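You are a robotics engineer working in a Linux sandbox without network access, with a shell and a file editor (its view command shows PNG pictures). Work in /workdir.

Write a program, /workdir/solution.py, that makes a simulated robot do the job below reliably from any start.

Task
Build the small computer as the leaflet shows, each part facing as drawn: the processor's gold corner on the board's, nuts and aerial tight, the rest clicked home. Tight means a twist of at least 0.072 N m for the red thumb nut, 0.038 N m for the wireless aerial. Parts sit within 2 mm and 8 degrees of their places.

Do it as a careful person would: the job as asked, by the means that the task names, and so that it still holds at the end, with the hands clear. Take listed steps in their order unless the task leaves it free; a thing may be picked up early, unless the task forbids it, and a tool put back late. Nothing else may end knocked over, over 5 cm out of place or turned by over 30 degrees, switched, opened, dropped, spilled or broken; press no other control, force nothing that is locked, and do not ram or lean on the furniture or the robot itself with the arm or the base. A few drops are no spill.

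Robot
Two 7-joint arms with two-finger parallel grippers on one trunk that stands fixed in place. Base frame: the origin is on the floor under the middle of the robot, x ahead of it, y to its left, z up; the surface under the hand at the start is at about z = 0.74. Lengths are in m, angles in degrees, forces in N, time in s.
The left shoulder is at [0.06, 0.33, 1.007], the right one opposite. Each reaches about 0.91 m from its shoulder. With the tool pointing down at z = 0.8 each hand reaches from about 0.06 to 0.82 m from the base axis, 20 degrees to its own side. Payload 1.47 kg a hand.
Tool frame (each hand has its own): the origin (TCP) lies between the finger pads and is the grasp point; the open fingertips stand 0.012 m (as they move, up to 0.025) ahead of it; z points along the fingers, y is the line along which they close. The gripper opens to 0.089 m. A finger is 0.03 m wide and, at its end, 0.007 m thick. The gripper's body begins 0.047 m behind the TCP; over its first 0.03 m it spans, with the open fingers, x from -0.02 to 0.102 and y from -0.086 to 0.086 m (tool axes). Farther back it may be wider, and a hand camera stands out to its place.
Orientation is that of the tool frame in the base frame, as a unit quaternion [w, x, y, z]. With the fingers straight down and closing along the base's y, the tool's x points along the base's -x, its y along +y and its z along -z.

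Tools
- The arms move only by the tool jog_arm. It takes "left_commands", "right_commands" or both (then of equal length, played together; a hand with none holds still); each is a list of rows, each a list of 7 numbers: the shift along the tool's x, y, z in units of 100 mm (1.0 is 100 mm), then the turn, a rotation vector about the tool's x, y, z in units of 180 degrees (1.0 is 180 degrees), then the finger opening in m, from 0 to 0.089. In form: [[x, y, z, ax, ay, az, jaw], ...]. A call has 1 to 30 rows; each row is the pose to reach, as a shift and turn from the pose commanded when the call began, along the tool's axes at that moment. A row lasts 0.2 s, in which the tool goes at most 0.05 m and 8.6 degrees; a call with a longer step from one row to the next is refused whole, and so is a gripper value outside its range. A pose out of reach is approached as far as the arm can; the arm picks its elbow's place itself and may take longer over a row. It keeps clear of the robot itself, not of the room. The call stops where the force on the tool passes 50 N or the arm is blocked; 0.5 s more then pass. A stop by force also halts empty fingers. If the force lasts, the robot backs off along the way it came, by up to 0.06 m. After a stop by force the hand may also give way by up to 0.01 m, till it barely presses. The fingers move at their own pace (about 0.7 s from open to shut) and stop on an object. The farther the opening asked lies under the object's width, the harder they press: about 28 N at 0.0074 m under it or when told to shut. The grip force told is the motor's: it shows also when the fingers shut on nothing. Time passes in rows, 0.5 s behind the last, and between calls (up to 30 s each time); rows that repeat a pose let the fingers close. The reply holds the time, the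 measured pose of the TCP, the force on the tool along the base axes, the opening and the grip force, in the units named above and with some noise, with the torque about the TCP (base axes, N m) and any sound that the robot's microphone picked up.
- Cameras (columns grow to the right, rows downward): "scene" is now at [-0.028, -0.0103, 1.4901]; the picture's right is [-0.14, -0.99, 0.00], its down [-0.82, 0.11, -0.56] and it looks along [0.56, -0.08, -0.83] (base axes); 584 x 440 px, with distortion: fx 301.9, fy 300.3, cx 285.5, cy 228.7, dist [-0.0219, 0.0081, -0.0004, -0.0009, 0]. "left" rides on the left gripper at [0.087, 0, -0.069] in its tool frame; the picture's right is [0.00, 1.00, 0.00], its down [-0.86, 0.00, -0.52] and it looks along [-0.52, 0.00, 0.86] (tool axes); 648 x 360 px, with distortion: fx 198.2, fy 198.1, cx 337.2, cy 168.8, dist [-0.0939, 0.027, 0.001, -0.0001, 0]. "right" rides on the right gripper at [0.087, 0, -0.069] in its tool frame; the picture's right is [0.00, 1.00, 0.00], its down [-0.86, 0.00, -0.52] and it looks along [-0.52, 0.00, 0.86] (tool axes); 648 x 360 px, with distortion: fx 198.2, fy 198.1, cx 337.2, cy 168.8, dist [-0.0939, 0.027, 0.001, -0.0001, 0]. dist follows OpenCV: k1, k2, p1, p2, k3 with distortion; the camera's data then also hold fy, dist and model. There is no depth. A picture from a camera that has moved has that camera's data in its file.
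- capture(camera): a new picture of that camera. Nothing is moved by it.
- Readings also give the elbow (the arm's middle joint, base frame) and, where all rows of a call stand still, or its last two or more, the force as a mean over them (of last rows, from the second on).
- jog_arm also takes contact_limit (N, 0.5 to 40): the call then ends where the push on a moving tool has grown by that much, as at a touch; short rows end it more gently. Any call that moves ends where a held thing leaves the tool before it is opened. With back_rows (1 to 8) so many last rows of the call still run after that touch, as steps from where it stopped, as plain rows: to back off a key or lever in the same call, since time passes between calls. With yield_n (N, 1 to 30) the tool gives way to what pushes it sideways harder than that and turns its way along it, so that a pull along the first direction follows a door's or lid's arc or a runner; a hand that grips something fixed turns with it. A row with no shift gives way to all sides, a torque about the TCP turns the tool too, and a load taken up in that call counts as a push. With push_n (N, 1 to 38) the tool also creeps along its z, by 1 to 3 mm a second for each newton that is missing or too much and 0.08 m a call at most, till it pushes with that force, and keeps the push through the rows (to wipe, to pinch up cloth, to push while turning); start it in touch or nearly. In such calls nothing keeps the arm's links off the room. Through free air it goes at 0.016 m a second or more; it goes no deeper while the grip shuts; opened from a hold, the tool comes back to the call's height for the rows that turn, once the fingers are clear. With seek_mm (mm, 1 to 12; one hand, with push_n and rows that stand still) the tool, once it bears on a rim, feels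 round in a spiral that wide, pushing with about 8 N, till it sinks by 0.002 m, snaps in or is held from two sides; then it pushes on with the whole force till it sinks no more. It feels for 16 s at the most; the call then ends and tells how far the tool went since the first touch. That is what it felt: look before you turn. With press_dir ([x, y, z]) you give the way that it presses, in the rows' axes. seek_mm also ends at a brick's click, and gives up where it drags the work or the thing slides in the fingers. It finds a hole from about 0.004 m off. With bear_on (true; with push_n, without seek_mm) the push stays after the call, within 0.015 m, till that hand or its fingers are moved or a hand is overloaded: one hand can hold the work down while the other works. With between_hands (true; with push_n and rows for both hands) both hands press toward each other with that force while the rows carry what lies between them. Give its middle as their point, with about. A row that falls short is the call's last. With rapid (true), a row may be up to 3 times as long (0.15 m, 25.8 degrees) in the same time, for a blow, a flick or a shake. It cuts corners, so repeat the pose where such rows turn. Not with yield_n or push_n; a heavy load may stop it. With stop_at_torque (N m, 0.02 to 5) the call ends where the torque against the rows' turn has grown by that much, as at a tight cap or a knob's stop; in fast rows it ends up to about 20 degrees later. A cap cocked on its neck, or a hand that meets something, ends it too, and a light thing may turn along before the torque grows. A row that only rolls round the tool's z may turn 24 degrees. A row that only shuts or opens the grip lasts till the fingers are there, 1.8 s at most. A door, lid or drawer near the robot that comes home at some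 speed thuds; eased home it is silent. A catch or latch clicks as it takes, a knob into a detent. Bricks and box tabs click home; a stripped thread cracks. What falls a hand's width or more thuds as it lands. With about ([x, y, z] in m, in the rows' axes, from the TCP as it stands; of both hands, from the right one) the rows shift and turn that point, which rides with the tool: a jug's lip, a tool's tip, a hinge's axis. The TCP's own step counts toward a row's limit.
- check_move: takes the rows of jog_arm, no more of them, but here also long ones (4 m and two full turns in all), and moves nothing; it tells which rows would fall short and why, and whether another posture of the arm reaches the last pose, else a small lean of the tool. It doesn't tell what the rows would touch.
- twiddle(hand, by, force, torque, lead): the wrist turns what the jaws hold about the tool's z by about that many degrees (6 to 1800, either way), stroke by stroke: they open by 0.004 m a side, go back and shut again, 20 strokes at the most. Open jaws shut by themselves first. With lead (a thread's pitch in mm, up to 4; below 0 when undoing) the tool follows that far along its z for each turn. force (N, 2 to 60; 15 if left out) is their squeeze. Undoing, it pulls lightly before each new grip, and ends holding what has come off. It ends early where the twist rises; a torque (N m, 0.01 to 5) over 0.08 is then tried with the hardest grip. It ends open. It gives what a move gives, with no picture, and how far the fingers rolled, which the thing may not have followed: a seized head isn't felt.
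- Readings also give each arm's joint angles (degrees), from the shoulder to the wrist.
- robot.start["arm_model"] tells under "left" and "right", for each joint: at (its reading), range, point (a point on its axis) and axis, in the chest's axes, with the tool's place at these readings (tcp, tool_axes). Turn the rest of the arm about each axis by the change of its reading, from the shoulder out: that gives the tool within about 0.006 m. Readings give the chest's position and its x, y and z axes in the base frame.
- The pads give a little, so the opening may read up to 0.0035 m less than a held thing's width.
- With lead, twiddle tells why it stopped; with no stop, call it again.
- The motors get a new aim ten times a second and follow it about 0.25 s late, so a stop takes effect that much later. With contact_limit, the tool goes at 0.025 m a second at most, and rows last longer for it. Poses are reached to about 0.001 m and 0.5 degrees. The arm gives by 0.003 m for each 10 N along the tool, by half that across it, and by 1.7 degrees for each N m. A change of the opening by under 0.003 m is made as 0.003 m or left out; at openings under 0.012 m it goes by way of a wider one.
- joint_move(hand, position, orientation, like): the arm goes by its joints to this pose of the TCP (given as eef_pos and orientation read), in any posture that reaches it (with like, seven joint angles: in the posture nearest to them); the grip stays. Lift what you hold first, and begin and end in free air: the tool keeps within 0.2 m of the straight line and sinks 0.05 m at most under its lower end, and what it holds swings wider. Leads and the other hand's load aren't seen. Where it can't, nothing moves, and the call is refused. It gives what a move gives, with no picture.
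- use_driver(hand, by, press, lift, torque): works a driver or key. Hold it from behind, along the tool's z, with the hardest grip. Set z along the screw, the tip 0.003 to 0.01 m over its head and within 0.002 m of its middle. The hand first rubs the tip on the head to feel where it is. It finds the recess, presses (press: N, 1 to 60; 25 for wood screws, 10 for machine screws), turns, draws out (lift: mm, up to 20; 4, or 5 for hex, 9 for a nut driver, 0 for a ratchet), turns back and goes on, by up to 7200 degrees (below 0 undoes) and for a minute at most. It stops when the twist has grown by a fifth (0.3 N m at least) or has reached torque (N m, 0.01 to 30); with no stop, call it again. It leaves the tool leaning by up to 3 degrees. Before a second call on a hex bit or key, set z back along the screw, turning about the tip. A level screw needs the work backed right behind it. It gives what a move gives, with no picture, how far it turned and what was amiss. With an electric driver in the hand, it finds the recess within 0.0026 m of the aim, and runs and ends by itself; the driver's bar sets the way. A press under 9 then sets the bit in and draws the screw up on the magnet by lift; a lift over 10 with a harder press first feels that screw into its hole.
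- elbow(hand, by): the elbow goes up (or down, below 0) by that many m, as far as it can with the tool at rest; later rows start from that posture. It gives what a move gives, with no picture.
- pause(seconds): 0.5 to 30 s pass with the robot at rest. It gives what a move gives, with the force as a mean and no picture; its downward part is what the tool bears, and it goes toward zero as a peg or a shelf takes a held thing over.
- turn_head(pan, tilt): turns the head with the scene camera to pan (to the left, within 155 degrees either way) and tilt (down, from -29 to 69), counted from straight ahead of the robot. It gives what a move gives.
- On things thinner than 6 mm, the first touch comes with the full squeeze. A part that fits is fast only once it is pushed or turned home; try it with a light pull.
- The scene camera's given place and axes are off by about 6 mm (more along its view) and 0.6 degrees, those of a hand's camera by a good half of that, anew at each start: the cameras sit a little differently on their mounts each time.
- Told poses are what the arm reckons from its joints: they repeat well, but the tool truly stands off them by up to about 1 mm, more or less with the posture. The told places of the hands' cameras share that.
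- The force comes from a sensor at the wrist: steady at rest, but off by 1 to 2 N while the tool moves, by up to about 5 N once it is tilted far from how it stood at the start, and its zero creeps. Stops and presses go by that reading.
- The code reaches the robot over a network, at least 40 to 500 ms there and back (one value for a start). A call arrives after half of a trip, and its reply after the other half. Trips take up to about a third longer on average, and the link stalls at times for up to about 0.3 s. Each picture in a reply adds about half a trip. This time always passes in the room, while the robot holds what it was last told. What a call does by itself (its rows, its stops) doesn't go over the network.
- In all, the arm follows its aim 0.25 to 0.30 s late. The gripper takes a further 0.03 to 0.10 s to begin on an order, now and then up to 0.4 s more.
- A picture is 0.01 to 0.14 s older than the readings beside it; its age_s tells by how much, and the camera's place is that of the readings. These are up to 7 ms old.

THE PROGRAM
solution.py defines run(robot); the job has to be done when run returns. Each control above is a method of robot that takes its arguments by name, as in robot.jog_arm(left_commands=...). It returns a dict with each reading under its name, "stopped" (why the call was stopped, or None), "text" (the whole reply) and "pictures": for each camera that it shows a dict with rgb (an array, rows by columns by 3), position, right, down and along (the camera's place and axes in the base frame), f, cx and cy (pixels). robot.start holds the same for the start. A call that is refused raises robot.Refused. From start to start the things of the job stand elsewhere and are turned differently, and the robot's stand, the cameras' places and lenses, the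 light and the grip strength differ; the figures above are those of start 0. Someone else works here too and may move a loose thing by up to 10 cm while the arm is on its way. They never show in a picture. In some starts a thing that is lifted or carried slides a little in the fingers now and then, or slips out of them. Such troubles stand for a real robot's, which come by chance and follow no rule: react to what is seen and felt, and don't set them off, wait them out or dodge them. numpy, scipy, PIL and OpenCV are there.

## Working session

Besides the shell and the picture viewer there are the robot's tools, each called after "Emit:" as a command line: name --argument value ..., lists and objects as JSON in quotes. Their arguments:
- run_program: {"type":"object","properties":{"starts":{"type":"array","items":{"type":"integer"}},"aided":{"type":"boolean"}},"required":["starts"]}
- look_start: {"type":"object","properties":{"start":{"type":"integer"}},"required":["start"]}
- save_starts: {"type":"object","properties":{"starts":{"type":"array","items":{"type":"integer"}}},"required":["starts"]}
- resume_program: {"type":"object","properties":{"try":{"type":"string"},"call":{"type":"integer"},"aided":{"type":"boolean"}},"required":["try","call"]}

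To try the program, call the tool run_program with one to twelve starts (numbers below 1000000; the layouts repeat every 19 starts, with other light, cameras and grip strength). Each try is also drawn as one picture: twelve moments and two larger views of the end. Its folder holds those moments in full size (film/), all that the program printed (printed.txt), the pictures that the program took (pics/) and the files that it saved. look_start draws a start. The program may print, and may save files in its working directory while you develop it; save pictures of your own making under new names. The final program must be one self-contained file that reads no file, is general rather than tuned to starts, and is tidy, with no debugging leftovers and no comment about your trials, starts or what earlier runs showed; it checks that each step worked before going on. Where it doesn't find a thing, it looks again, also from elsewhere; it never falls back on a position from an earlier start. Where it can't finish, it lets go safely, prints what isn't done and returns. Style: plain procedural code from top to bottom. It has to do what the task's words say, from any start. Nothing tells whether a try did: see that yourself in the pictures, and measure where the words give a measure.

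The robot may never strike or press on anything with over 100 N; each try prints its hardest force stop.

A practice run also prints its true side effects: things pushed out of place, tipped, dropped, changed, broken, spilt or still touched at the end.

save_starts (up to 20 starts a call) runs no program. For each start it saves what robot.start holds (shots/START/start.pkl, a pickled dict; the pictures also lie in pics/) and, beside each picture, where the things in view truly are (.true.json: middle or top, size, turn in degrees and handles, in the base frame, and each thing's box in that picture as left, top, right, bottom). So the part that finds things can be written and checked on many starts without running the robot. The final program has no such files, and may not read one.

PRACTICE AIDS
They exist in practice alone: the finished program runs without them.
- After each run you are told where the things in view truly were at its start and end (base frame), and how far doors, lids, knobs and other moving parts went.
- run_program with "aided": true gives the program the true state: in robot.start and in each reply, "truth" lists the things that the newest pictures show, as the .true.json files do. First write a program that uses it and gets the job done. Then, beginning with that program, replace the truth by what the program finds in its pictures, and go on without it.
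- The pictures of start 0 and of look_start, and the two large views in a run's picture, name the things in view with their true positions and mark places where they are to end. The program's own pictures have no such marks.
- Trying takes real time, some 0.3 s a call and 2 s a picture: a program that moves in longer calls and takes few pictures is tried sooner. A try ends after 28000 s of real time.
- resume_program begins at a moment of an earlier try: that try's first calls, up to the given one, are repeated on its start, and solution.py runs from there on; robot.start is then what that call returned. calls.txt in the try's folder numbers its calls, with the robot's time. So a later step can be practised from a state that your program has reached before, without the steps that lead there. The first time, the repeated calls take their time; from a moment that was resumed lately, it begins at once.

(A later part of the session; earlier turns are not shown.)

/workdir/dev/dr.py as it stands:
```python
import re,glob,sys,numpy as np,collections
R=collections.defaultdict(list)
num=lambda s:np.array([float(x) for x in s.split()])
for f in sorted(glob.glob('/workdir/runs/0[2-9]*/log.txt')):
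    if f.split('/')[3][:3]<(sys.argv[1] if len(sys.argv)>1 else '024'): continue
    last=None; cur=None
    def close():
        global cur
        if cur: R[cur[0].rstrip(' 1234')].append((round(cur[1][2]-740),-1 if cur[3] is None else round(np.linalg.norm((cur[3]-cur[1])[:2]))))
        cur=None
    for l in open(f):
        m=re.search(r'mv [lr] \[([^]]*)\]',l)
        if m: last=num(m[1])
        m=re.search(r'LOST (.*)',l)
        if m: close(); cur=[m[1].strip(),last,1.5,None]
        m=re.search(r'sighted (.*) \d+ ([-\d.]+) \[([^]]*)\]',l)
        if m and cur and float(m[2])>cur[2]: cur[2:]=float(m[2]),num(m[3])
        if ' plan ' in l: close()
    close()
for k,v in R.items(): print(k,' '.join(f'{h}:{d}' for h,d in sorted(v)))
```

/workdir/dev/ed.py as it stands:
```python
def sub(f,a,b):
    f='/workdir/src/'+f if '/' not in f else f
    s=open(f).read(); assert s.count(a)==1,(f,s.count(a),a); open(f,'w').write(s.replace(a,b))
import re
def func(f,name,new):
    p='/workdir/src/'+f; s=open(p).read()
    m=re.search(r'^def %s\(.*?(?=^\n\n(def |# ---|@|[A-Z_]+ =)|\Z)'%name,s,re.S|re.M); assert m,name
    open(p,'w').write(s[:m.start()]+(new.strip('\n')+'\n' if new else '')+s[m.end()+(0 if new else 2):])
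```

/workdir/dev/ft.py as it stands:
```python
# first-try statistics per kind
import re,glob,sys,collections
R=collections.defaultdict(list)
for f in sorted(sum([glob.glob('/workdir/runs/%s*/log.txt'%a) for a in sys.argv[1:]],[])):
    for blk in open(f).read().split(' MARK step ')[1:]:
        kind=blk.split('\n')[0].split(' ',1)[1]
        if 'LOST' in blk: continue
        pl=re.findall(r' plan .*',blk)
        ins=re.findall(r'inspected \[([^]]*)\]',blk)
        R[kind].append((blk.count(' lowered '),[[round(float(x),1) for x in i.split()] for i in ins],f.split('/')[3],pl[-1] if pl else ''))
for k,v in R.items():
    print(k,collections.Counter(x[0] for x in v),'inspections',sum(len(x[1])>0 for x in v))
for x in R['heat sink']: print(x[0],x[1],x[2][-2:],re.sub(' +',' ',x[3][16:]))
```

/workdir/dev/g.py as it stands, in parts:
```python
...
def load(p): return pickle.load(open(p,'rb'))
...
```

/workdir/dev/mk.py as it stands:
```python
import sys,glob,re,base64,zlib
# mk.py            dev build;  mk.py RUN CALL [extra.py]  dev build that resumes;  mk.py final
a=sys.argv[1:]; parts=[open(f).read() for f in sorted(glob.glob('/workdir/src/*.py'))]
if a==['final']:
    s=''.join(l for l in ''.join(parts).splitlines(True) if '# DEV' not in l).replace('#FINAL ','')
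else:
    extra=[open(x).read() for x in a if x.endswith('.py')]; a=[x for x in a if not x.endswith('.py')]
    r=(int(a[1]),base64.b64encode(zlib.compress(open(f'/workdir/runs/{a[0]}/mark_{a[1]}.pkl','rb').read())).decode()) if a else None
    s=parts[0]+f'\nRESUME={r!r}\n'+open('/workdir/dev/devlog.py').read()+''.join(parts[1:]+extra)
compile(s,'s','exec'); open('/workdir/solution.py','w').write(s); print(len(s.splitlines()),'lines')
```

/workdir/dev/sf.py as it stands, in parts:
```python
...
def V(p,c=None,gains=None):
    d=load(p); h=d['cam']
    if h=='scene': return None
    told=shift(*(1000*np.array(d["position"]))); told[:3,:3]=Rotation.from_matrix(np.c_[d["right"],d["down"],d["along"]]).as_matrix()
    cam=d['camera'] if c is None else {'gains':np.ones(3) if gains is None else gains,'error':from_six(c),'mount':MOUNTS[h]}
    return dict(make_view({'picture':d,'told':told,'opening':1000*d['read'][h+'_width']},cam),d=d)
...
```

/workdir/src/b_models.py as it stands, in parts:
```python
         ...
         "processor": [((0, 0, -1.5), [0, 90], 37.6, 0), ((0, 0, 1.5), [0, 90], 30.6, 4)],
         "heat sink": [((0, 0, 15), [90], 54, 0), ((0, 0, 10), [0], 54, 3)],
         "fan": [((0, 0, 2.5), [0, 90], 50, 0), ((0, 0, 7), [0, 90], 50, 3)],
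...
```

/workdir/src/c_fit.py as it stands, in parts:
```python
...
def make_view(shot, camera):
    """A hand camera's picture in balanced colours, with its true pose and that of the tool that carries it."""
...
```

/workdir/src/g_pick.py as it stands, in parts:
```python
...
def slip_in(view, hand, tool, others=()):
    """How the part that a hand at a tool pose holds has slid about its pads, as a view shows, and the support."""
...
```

```bash
cd /workdir; python3 dev/dr.py 037; python3 dev/ft.py 037; for r in runs/037*; do echo "$r: $(grep -h 'LOST\|MISSED\|CAUGHT\|STUCK\|REFUSED\|put down\|untwisted' $r/log.txt | awk '{printf "%s:%s %s %s; ", $1,$3,$4,$5}' | cut -c1-260)"; done; grep -h "spot spacer 4" -A1 runs/03[5-7]*/log.txt | awk '/spacer/{a=$NF} /next/{printf "%s/%s ",a,$NF}'
```

```text
spacer 58:38 74:53 81:40
nut 66:75
spacer Counter({1: 36, 2: 3}) inspections 0
board Counter({1: 10}) inspections 0
nut Counter({1: 39}) inspections 0
processor Counter({1: 10}) inspections 0
heat sink Counter({2: 6, 1: 4}) inspections 6
fan Counter({1: 9, 2: 1}) inspections 1
memory Counter({1: 18, 2: 2}) inspections 2
graphics card Counter({1: 9, 9: 1}) inspections 10
power module Counter({1: 10}) inspections 0
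aerial Counter({1: 10}) inspections 0
drive Counter({1: 10}) inspections 0
1 [] 79 right cost 14.6 54 64.0 [-158.81 0.01 0.01] [-0. -0. 36.67] fitting
2 [[1.8, -0.0, -1.0, -0.0, 0.0, -0.0]] 80 right cost 2.9 54 64.0 [-245.82 -0. 0.01] [-0. -0. 36.67] fitting
2 [[1.5, -0.0, -0.7, 0.0, 0.5, 0.0]] 81 right cost 3.2 54 64.0 [-231.38 -0. 0. ] [-0. -0. 36.67] fitting
2 [[1.0, -0.0, 0.5, 0.0, 0.7, -0.0]] 82 right cost 5.0 54 64.0 [-183.01 0.01 0. ] [-0. -0. 36.67] fitting
1 [] 84 right cost 6.7 54 64.0 [-122.43 0. 0.01] [-0. -0. 36.67] fitting
2 [[0.8, 0.0, 3.1, 0.0, -0.1, 0.1]] 85 left cost 9.5 54 64.0 [57.3 0. 0. ] [ 0. 0. 36.67] fitting
1 [] 86 right cost 3.3 54 64.0 [-83.39 0. 0. ] [ 0. 0. 36.67] fitting
2 [[0.7, 0.0, -0.1, -0.0, -0.0, -0.0]] 87 right cost 4.0 54 64.0 [-85.76 -0. 0.01] [ 0. 0. 36.67] fitting
2 [[1.3, -0.0, -0.3, -0.0, 0.1, -0.0]] 88 right cost 3.1 54 64.0 [-174.26 0.01 -0. ] [-0. -0. 36.67] fitting
1 [] 89 right cost 3.2 54 64.0 [-130.99 0. 0. ] [-0. -0. 36.67] fitting
runs/037_start78: 163.5:LOST spacer 4; 237.7:put down spacer; 244.8:LOST spacer 4; 331.3:MISSED spacer 4; 377.8:MISSED spacer 4; 669.2:MISSED spacer 4; 
runs/037_start79: 265.1:put down spacer; 
runs/037_start80: 
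runs/037_start81: 
runs/037_start82: 
runs/037_start83: 
runs/037_start84: 20.4:untwisted [-39.0, -21.3,; 
runs/037_start85: 142.8:LOST spacer 2; 227.5:put down spacer; 1064.1:LOST nut 1; 1151.1:put down nut; 
runs/037_start86: 1534.9:put down graphics; 
runs/037_start87: 
runs/037_start88: 
runs/037_start89: 
2.40/1.77 2.37/1.90 2.53/1.77 2.54/1.85 2.35/1.68 2.63/1.83 2.35/1.65 2.39/1.74 2.49/1.84 2.04/0.97 2.34/1.61 2.25/1.65 2.59/1.69 2.42/1.86 2.48/1.86 2.15/1.44 2.55/1.67 2.68/1.96 2.27/1.83 2.61/1.89 2.56/1.82 2.59/1.74 2.27/1.72 2.17/1.94 2.19/1.85 2.44/1.67 2.18/1.75 2.47/1.56 2.31/1.84 2.21/1.80 2.65/1.58 2.39/1.85 2.33/1.89 2.63/1.81 
```

```bash
cd /workdir; grep -v " mv \| view \|elbow\|cand" runs/037_start86/log.txt | sed -n '/step 14/,/step 15/p' | cut -c1-190; grep -v " mv \| view \|elbow\|cand" runs/037_start79/log.txt | awk '$1>225 && $1<330' | cut -c1-190; cd dev; cat > hs2.py <<'EOF'
from p1 import *
for R in sorted(glob.glob('/workdir/runs/037_*')):
    for f in sorted(glob.glob(R+'/snap_*heat_sink.pkl')):
        d=load(f)
        if d['holds']:
            v=make_view(V(f),d['camera']); h={'holds':'heat sink','width':v['opening'],'load':d['load']}
            s,e=slip_in(v,h,v['tool']); print(R[-2:],f[-17:-14],s,'%.2f'%e, d['load'][:3,3])
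EOF
python3 hs2.py
```

```text
1339.5 c456 MARK step 14 graphics card
1339.5 c456 plan graphics card right cost 16.3 65.7 75.7 [-276.51   11.96   -1.02] [22.55 -3.   35.01] handover
1355.6 c463 fit graphics card [-0.13  1.86 -0.03 -0.69 -1.3   1.05] edges 0.73 colours 0.88
1360.3 c465 closed graphics card 66.0 65.7 [-0.13 -0.53  0.   -0.02 -0.26 -0.29] [-0.5   0.94 -0.43]
1373.9 c472 load graphics card [ 0.26 -0.03 -0.83  0.36 -0.05 -0.2 ] edges 0.71 [ 0.26 -0.03 -0.83  0.36 -0.05 -0.2 ] edges 0.72
1378.9 c476 meeting [-1.24  0.95  0.67  0.09 -0.34 -0.22] 0.7550178858024171
1384.6 c478 closed graphics card 12.8 12.8 [-0.33  0.14 -0.09 -0.05 -0.09  0.38] [1.01 1.89 0.33]
1411.2 c492 load graphics card [ 0.33  0.04 -0.07 -0.05 -0.16  0.09] edges 0.85 [ 0.33  0.04 -0.07 -0.05 -0.16  0.09] edges 0.85
1424.1 c499 load graphics card [-1.14 -0.04 -0.01  0.07 -0.23  0.05] edges 0.70 [-1.15 -0.04 -0.01  0.07 -0.23  0.05] edges 0.70
1430.9 c502 inspected [-0.41  0.   -0.04  0.01 -0.2   0.07] [-1.47 -0.09  0.06  0.12 -0.07 -0.04]
1436.1 c505 group frame [-0.28  0.92  0.21 -0.13  0.23 -0.06] edges 0.77
1440.8 c507 lowered [ 0.16  0.29 -6.86 -0.11  0.08  0.08] [ 0.61  0.09 -1.2 ]
1444.3 c509 fed [ 0.46  0.59 -6.76  0.12 -0.04  0.08] [-1.4  -1.13 -7.6 ] [ 0.16 -0.2  -0.01]
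1461.3 c518 load graphics card [ 0.5  -0.02 -0.52 -0.01 -0.15  0.08] edges 0.41 [ 0.34  0.07  6.96 -0.07 -0.04  0.09] edges 0.85
1474.2 c525 load graphics card [-0.27 -0.03  7.01  0.06 -0.2   0.08] edges 0.72 [-0.27 -0.04  7.05  0.07 -0.2   0.08] edges 0.73
1480.9 c528 inspected [ 0.04  0.02  6.98 -0.   -0.12  0.08] [-0.61 -0.1   0.04  0.14 -0.17 -0.01]
1487.3 c532 group frame [-0.04  0.05  0.48 -0.17  0.25  0.03] edges 0.79
1491.7 c534 lowered [ 0.31  0.3  -6.59  0.1   0.1  -0.04] [ 0.81  0.69 -1.4 ]
1495.3 c536 fed [ 0.41  0.5  -6.49  0.22  0.1  -0.04] [-1.06 -0.85 -7.7 ] [ 0.22 -0.23 -0.02]
1498.6 c538 lowered [ 1.02  0.28 -9.99  0.21 -0.35 -0.04] [-0.09  0.9   0.09]
1502.2 c540 fed [ 0.91  0.69 -6.59  0.22 -0.24 -0.04] [-5.01 -1.43 -8.59] [ 0.28 -0.45 -0.09]
1505.9 c542 lowered [-0.59  0.1  -7.79 -0.01  0.22 -0.04] [2.71 1.28 0.52]
1509.5 c544 fed [-0.09  0.7  -6.69  0.1   0.22  0.07] [ 0.47  0.65 -7.4 ] [ 0.15 -0.08  0.  ]
1513.2 c546 lowered [ 0.12  1.1  -6.49  0.1  -0.01  0.07] [ 0.8  -0.31 -0.69]
1516.8 c548 fed [ 0.61  0.79 -6.39 -0.13 -0.12  0.07] [-1.11 -2.   -7.4 ] [ 0.28 -0.18  0.  ]
1520.6 c550 lowered [ 0.4  -0.8  -6.58 -0.59 -0.01  0.07] [ 0.53  2.3  -1.38]
1524.1 c552 fed [ 0.8  -0.31 -6.38 -0.13 -0.12  0.07] [-2.17  1.11 -8.31] [ 0.14 -0.27 -0.03]
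1527.7 c554 lowered [ 1.51 -0.42 -8.08 -0.02 -0.7   0.07] [-2.09  1.22 -0.39]
1529.5 c555 fed [ 1.41 -0.21 -6.88  0.1  -0.7   0.07] [-5.54 -0.17 -4.85] [ 0.23 -0.47 -0.07]
1533.1 c557 lowered [ -2.26   0.29 -12.6    0.1   -0.01   0.07] [ 0.51  0.49 -1.3 ]
1534.9 c558 fed [ -2.17   0.29 -12.5    0.1   -0.12   0.07] [ 0.71  0.37 -3.5 ] [ 0.16 -0.22  0.  ]
1534.9 c559 put down graphics card cost 1.9 [477.5  328.98 809.68] [180.   0.   0.]
1575.8 c582 sighted graphics card 25 3.29 [478.36 330.03 748.93] tilt 90
1575.8 c582 plan graphics card left cost 11.5 54.2 64.2 [183.22   0.28 -12.  ] [-14.42 -46.52  35.1 ] handover
1587.2 c587 fit graphics card [ 0.06  0.39 -0.43  0.01  0.03 -0.02] edges 0.73 colours 0.94
1591.7 c589 closed graphics card 54.0 54.2 [-0.26 -0.26  0.42 -0.05  0.04  0.02] [ 0.7   1.03 -1.18]
1599.8 c595 load graphics card [ 0.69  0.   -1.01  0.09 -1.31 -0.1 ] edges 0.90 [ 0.69 -0.   -1.    0.09 -1.31 -0.1 ] edges 0.90
1607.8 c600 meeting [ 1.57 -0.37  0.14  0.12  0.05 -0.01] 0.7615708753640066
1613.4 c602 closed graphics card 12.8 12.8 [-0.64 -0.47 -1.01  0.12 -0.05 -0.18] [0.93 0.37 1.11]
1637.4 c615 load graphics card [-0.44  0.01 -0.37  0.01 -0.19 -0.15] edges 0.75 [-0.44  0.01 -0.37  0.01 -0.19 -0.15] edges 0.75
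1651.0 c622 load graphics card [-0.4   0.08 -0.49 -0.03 -0.04  0.05] edges 0.84 [-0.4   0.08 -0.49 -0.03 -0.04  0.05] edges 0.84
1657.5 c625 inspected [-0.42  0.05 -0.43 -0.01 -0.11 -0.05] [ 0.04  0.07 -0.12 -0.04  0.16  0.2 ]
1662.8 c628 group frame [ 0.45 -0.44  0.67 -0.19  0.1  -0.18] edges 0.76
1667.9 c630 lowered [-0.19  0.23 -0.09  0.23  0.02 -0.2 ] [ 0.39 -0.8   0.4 ]
1667.9 c630 fed [-0.19  0.23 -0.09  0.23  0.02 -0.2 ] [ 0.39 -0.8   0.4 ] [-0.12 -0.02  0.01]
1673.3 c633 home True True [-0.4  -0.07  1.51  0.23  0.48 -0.2 ] [-12.37  11.13 -36.67]
1681.7 c639 group frame [ 0.07  0.23  0.84 -0.18  0.07  0.06] edges 0.80
1681.7 c639 MARK step 15 power module
 230.7 c140 group frame [ 0.57 -0.24  0.11 -0.16 -0.01 -0.03] edges 0.87
 230.7 c140 load spacer 2 [-1.17  0.02  1.76 -0.   -1.21  0.  ] edges 0.90 [-0.57  0.06  1.55 -0.01 -6.68  0.  ] edges 0.90
 237.8 c142 lowered [-0.23  0.35 -0.26  0.13  0.09 -0.13] [ 0.52  0.31 -0.1 ]
 237.8 c142 fed [-0.23  0.35 -0.26  0.13  0.09 -0.13] [ 0.52  0.31 -0.1 ] [ 0.05 -0.09 -0.01]
 237.8 c142 home False True [-0.23  0.35 -0.26  0.13  0.09 -0.13] [ 0.52  0.31 -0.1 ]
 241.3 c145 group frame [ 0.15 -0.35 -0.1  -0.1  -0.01 -0.02] edges 0.89
 241.3 c145 seated spacer 2 [ 0.36  0.16 -0.4  -0.19  0.28  0.  ] edges 0.89 colours 0.91
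 241.3 c145 MARK step 3 spacer
 241.3 c145 plan spacer 4 right cost 6.9 13 23.0 [-105.    0.    0.] [ 0.    0.   27.14] fitting
 251.2 c151 check right hand would fall short: row 9, 10, 11, 12, 13 (row 9: the arm would meet the other arm; short by 0.012 m and 0.0 degrees; no clear posture reaches the last pose from h
 251.2 c151 plan spacer 4 left cost 20.3 13 23.0 [162.08   3.69  11.42] [ 4.28 -1.38 28.17] pinch
 258.3 c156 fit spacer 4 [ 0.24  2.74 -0.07  0.    0.    0.  ] edges 0.73 colours 0.96
 263.4 c158 closed spacer 4 12.8 13 [-0.22 -0.62  0.36  0.19  0.18  0.08] [ 0.15  0.67 -0.34]
 265.1 c160 put down spacer 4 cost 1.7 [333.98 390.   768.89] [180.   0.  10.]
 310.9 c186 sighted spacer 4 25 3.47 [330.4  390.33 746.46] tilt 179
 310.9 c186 plan spacer 4 left cost 0.4 13 23.0 [195.42  -0.     0.  ] [-0.   -0.   27.14] fitting
 323.8 c192 fit spacer 4 [-0.35 -0.19 -0.08 -0.    0.   -0.  ] edges 0.95 colours 0.96
 328.8 c194 closed spacer 4 12.0 13 [-0.48  0.03 -0.37 -0.   -0.   -0.02] [-0.12  0.8  -0.6 ]
79 056 [-2.41 -0.22  2.06 -0.09 -1.71  0.1 ] 0.82 [-0.27  0.   36.74]
80 050 [ 1.13  0.68 -0.63 -0.08 -0.87  0.06] 0.59 [-0.22  0.   36.87]
80 053 [ 0.74  0.03 -1.02 -0.11  0.2   0.11] 0.77 [ 1.61 -0.01 35.92]
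81 051 [-1.73 -0.12  1.61  0.08 -1.42  0.06] 0.58 [-0.01  0.   36.31]
81 054 [ 1.28 -0.05 -1.34  0.12 -0.09 -0.11] 0.51 [ 1.68 -0.02 35.63]
82 050 [ 2.07  0.01 -1.27  0.11  1.12 -0.08] 0.48 [-1.13  0.   36.1 ]
82 053 [-0.61  0.44  1.05  0.13  2.33  0.27] 0.55 [ 0.14 -0.01 36.58]
84 050 [-2.04 -0.14  2.07 -0.03 -1.68 -0.01] 0.76 [ 0.49  0.   37.2 ]
85 078 [-2.05  0.01  6.22  0.07 -1.91 -0.09] 0.74 [ 0.11  0.   36.84]
85 081 [-2.67 -0.01  3.22 -0.01 -1.62 -0.07] 0.77 [ 0.86  0.   39.92]
86 050 [-2.5  -0.04  2.03  0.02 -1.17  0.02] 0.81 [-0.28  0.   36.44]
87 059 [ 2.03 -0.06 -1.83 -0.16  0.45 -0.04] 0.59 [-0.35  0.   36.58]
87 062 [ 1.3  -0.05 -1.78 -0.11  0.46 -0.08] 0.54 [ 0.36  0.01 36.52]
88 050 [-1.94 -0.15  1.58  0.04 -1.83  0.05] 0.72 [-0.09  0.   36.49]
88 053 [-3.23 -0.12  1.85  0.   -1.95  0.06] 0.74 [ 1.2   0.01 36.23]
89 051 [ 1.65  0.47 -0.77  0.03 -0.9   0.08] 0.52 [ 0.1   0.   37.32]
```

```bash
cd /workdir/dev; cat > /tmp/e3.py <<'EOF'
from ed import *
sub('b_models.py','"heat sink": [((0, 0, 15), [90], 54, 0), ((0, 0, 10), [0], 54, 3)],','"heat sink": [((0, 0, 10), [0], 54, 0), ((0, 0, 15), [90], 54, 3)],')
EOF
PYTHONPATH=. python3 /tmp/e3.py; cd ..; python3 dev/mk.py final; cp solution.py /tmp/final.py; python3 dev/mk.py; awk 'length>120{c++} length>130{d++} END{print c,d}' /tmp/final.py; python3 - <<'EOF'
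import ast,re,collections
s=open('/tmp/final.py').read(); t=ast.parse(s)
names=[n.name for n in t.body if isinstance(n,ast.FunctionDef)]+[x.id for n in t.body if isinstance(n,ast.Assign) for tt in n.targets for x in ast.walk(tt) if isinstance(x,ast.Name)]
use=collections.Counter(n.id for n in ast.walk(t) if isinstance(n,ast.Name) and isinstance(n.ctx,ast.Load))
print('unused',[n for n in names if not use[n]])
import builtins
glob=set(names)|set(dir(builtins))|{'np','cv2','Rotation','contextlib','functools','itertools'}
for f in t.body:
    if isinstance(f,ast.FunctionDef):
        st={n.id for n in ast.walk(f) if isinstance(n,ast.Name) and isinstance(n.ctx,ast.Store)}|{a.arg for a in ast.walk(f) if isinstance(a,ast.arg)}|{n.name for n in ast.walk(f) if isinstance(n,ast.FunctionDef) and n is not f}
        ld={n.id for n in ast.walk(f) if isinstance(n,ast.Name) and isinstance(n.ctx,ast.Load)}
        if st-ld-{'_'}: print(f.name,'unused local',st-ld-{'_'})
        if ld-st-glob: print(f.name,'undefined',ld-st-glob)
        if st&set(names): print(f.name,'shadows',st&set(names))
EOF
sed -n 120,230p src/c_fit.py
```

```text
2087 lines
2169 lines
31 5
unused []
prism shadows {'outline'}
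outline shadows {'run'}
judged shadows {'square'}
let_go unused local {'job'}
take_from unused local {'edges'}
    merit = peak * here * np.exp(-0.5 * (steps[1:-1] / reach) ** 2)
    best = np.arange(len(merit)), merit.argmax(1)
    bend = np.maximum(2 * here[best] - before[best] - after[best], 1e-6)
    line["offset"] = steps[1:-1][best[1]] + np.clip(0.25 * (after[best] - before[best]) / bend, -0.25, 0.25)
    line["trust"] = peak[best] * np.clip((here[best] - view["grain"]) / 6, 0, 1)
    return line


def misses(line, lens, to_camera):
    moved = project(lens, apply(to_camera, line["points"])) - line["pixels"]
    return (moved * line["normal"]).sum(1) - line["offset"]


def least_misses(errors, weight, values, leeway, scale):
    """Robust Gauss-Newton steps; each value is drawn toward zero by its leeway."""
    present = errors(values)
    slope = np.stack([(errors(values + 0.01 * step) - present) / 0.01 for step in np.eye(len(values))], 1)
    pull, change = 1 / np.square(leeway), np.zeros(len(values))
    for _ in range(6):
        firm = weight / (1 + ((present + slope @ change) / scale) ** 2)
        change = -np.linalg.solve((slope.T * firm) @ slope + np.diag(pull), (slope.T * firm) @ present + pull * values)
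    return values + change


def support(lines):
    """The share of the outlines that lies on edges of the pictures."""
    found = sum((line["weight"] * line["trust"] * (abs(line["offset"]) < 0.8)).sum() for line in lines)
    return found / (sum(line["weight"].sum() for line in lines) + 2)


def refine(shape, pose, views, leeway, others=(), reach=2.5):
    """The pose near the given one whose outlines fit the views best, and its support.

    The leeway tells how far it may stray along and about each of its own axes.
    """
    six = np.zeros(6)
    for width in (reach, reach, 0.5 * reach + 0.5, 1.0, 1.0):
        lines = [match_edges(view, shape, pose @ from_six(six), width, others) for view in views]
        starts = [inverse(view["pose"]) @ pose for view in views]

        def errors(values):
            return np.concatenate([misses(line, view["lens"], start @ from_six(values))
                                   for line, view, start in zip(lines, views, starts)])
        weight = np.concatenate([line["weight"] * line["trust"] for line in lines])
        six = least_misses(errors, weight, six, leeway, 0.4 * width)
    return pose @ from_six(six), support(lines)


def search(shape, poses, views, offsets, others=()):
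    """Among the poses, each moved by each of the offsets, the one with most edges under its outlines; short offsets win ties."""
    best, best_score = poses[0], -1.0
    for pose in poses:
        score, total = np.zeros(len(offsets)), 2.0
        for view in views:
            line = outline(view, shape, pose, others)
            line = {key: value[::1 + len(value) // 250] for key, value in line.items()}
            if len(line["points"]):
                points = apply(pose, line["points"])[:, None] + offsets
                pixels = pixels_of(view, points)
                strength, sensible = edge_strength(view, line, pixels, (0,))
                score += line["weight"] @ (sensible * strength / (strength + 10))
                total += line["weight"].sum()
        score *= (1 - 0.004 * length(offsets)) / total
        if score.max() > best_score:
            best, best_score = shift(*offsets[score.argmax()]) @ pose, score.max()
    return best


def lattice(step, *spans):
    """Offsets on a grid that reaches each span either way."""
    return np.array(list(itertools.product(*[step * np.arange(-(span // step), span // step + 1) for span in spans])))


def make_view(shot, camera):
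    """A hand camera's picture in balanced colours, with its true pose and that of the tool that carries it."""
    picture = shot["picture"]
    image = np.float32(picture["rgb"] * camera["gains"])
    smooth = cv2.GaussianBlur(image, (0, 0), 0.6)
    slopes = [cv2.Scharr(smooth, -1, 1, 0, scale=1 / 32), cv2.Scharr(smooth, -1, 0, 1, scale=1 / 32)]
    return dict(shot, camera=camera, image=image, slopes=slopes, grain=1.5 * np.median(length(slopes[0][::4, ::4])),
                pose=shot["told"] @ camera["error"], tool=shot["told"] @ inverse(camera["mount"]),
                lens=np.r_[picture["f"], picture["fy"], picture["cx"] - 0.5, picture["cy"] - 0.5, picture["dist"][:4]])


def renew(views):
    """Brings views up to date with what is known of their cameras."""
    for view in views:
        view.update(make_view(view, view["camera"]))


def camera_error(shape, pose, views):
    """How a hand camera sits off its told place, from views of one thing, and that thing's pose.

    Each view may stray a little by itself too, as the arm does.
    """
    leeway = np.r_[4, 4, 5, 0.4, 0.4, 0.4, 9, 9, 0.3, 0.2, 0.2, 3, [0.4, 0.4, 0.4, 0.1, 0.1, 0.1] * len(views)]
    values = np.zeros(len(leeway))

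    def strayed(values):
        return [dict(view, pose=view["tool"] @ from_six(stray) @ inverse(view["tool"]) @ view["told"] @ from_six(values))
                for view, stray in zip(views, values[12:].reshape(-1, 6))]

    def errors(values):
        return np.concatenate([misses(line, view["lens"], inverse(view["pose"]) @ pose @ from_six(values[6:]))
                               for line, view in zip(lines, strayed(values))])
    for reach in (8, 6, 4, 2.5, 1.5, 1, 1):
        lines = [match_edges(view, shape, pose @ from_six(values[6:]), reach) for view in strayed(values)]
        weight = np.concatenate([line["weight"] * line["trust"] for line in lines])
        values = least_misses(errors, weight, values, leeway, 0.4 * reach)
    return from_six(values), pose @ from_six(values[6:]), support(lines)
```

```bash
cd /workdir; for f in src/*.py; do grep -v "# DEV" $f | awk -v f=$(basename $f) 'length>120{print f": "$0}'; done; grep -n "let_go(" src/*.py | cut -c1-80
```

```text
b_models.py:               hollow(block(102, -40, 7.9, 39.4, 0, 23)), rod(104, 70, 5.5, 0, 12, "gold"), rod(104, 70, 3, 12, 17.5, "gold"),
b_models.py:               block(0, 14, 16.6, 16.6, 3.8, 4, "gold"), *[faint(block(x, y + 14, 5.5, 5.5, 0, 3.7)) for x, y in square(17)],
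b_models.py:             faint(rod(0, 0, 17, -0.05, 0, "blue")), faint(block(0, 0, 17, 2, -0.1, 0)), faint(block(0, 0, 2, 17, -0.1, 0))],
b_models.py:            "power module": [((0, 0, 6.5), 1, 49.8), ((-2.7, 0, 30), 1, 46), ((-2.7, 0, 20), 2, 40), ((0, 0, 6.5), 0, 8.4)],
c_fit.py:     pixels, ahead, outside = (project(view["lens"], apply(to_camera, at[keep])) for at in (points, points + 1e-3 * run, beside))
c_fit.py:     """Among the poses, each moved by each of the offsets, the one with most edges under its outlines; short offsets win ties."""
c_fit.py:         return [dict(view, pose=view["tool"] @ from_six(stray) @ inverse(view["tool"]) @ view["told"] @ from_six(values))
d_find.py:     level = cv2.undistortPoints(pixels[:, None].copy(), np.array([[fx, 0, cx], [0, fy, cy], [0, 0, 1]]), view["lens"][4:])
d_find.py:     """The view with the depth of the known solids, and with how much each pixel speaks for each material before them."""
d_find.py:     """The pose near one of the spots in which a centred shape best accounts for the views' evidence, as (merit, pose)."""
d_find.py:     poses[:, :3, 3] = rng.normal(spots[(rng.random(8000) ** 3 * len(spots)).astype(int)], length(coarse["points"]).mean() / 3)
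e_motion.py:     """At a tool pose with the elbow up: the wrist's distance from the shoulder, its roll, and how far ahead the elbow is."""
f_world.py:         return sum(falls / 100 + 3 * np.exp(-to_edge(job, loads) / falls) + [reach_cost(hand, pose) / 10 for pose in way])
f_world.py: LOOSE = ["processor", "graphics card", "fan", "heat sink", *[f"{kind} {n}" for kind in ("nut", "spacer") for n in "1234"]]
f_world.py:     found = search(shape, [level @ turn(z=yaw) for yaw in range(-4, 5, 2)], views, lattice(1, 10, 10, 1) * [1, 1, 2], others)
g_pick.py:     for (upright, width), lean, slide in itertools.product(pinch_lines(kind, pose), (0, -12, 12, -25, 25, -40, 40), (0, -9, 9, -12, 12)):
g_pick.py:             if bottom_of(fingers, tool) > TABLE + depth / 5 - 0.2 and clearance(fingers, tool, [(SHAPES[kind], pose), *others]) > 0.3:
g_pick.py:     """The deepest free place along some axes for fingers astride a slab of points, with the two points that they meet."""
g_pick.py:     tight = 0 if kind_of(name) in ROUND else crowding(shift(z=5) @ tools[0], grip["width"] - 3, things_round(job, name, seated))[0]
g_pick.py:         options.append((abs(lean) / 15 + 3 * fall + (8 + askew / 8 + 10 * (askew > 25) if kind in STURDY else 35), lean))
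g_pick.py:     """How awkward it is to pass a part from a grip to the best of the other hand's (cost, grip) pairs, and that grip."""
g_pick.py:         return crowding(high @ taken["tool"], taken["width"], [(open_hand(grip["width"], 4), high @ grip["tool"])])[0], taken
g_pick.py:                 failures = sum(np.exp(-length(to_six(inverse(tool) @ tried)) / 12) for by, tried in job["failed"] if by == hand["name"])
g_pick.py:             more = 20 * max(0.5 - clearance(gripper_shape(grip["width"] + 2 * room), grip["tool"], [(SHAPES[kind], shift())]), 0)
g_pick.py:                 more, next_grip = min((more, None), handing_over(job, hand, grip, takings, min(more, limit - cost + 8)), key=first)
g_pick.py:             hand.update(holds=name, load=from_six(miss * [1, 0, 1, 0, 1, 0]) @ inverse(grip["tool"]), held_width=hand["width"])
g_pick.py:             options.append((reach + max(130 - margin, 0) ** 2 / 900 + length(to_six(inverse(hand["pose"]) @ goal)) / 150, goal))
g_pick.py:     _, meeting = cheapest([(reach_cost(giver, pose @ held) + reach_cost(taker, pose @ taken) + (pose[2, 3] - TABLE) / 30, pose)
h_job.py: PROBES = [(1.6, 0), (-1.6, 0), (0, 1.6), (0, -1.6), (3.2, 0), (-3.2, 0), (1.6, 1.6), (1.6, -1.6), (-1.6, 1.6), (-1.6, -1.6)]
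h_job.py:     job["poses"][name], edges = refine(SHAPES[kind], pose, [view], [1, 1, 1, 2, 2, 0.01 if kind in ROUND else 2], others)
h_job.py:     if kind_of(name) == "spacer" and not job["board aside"] and (name not in job["poses"] or lies_under_board(job, name)):
src/g_pick.py:285:            let_go(job, hand, 45)
src/g_pick.py:290:def let_go(job, hand, rise):
src/g_pick.py:330:        let_go(job, hand, 45)
src/g_pick.py:420:    let_go(job, giver, 70)
src/h_job.py:185:    let_go(job, hand, 45)
```

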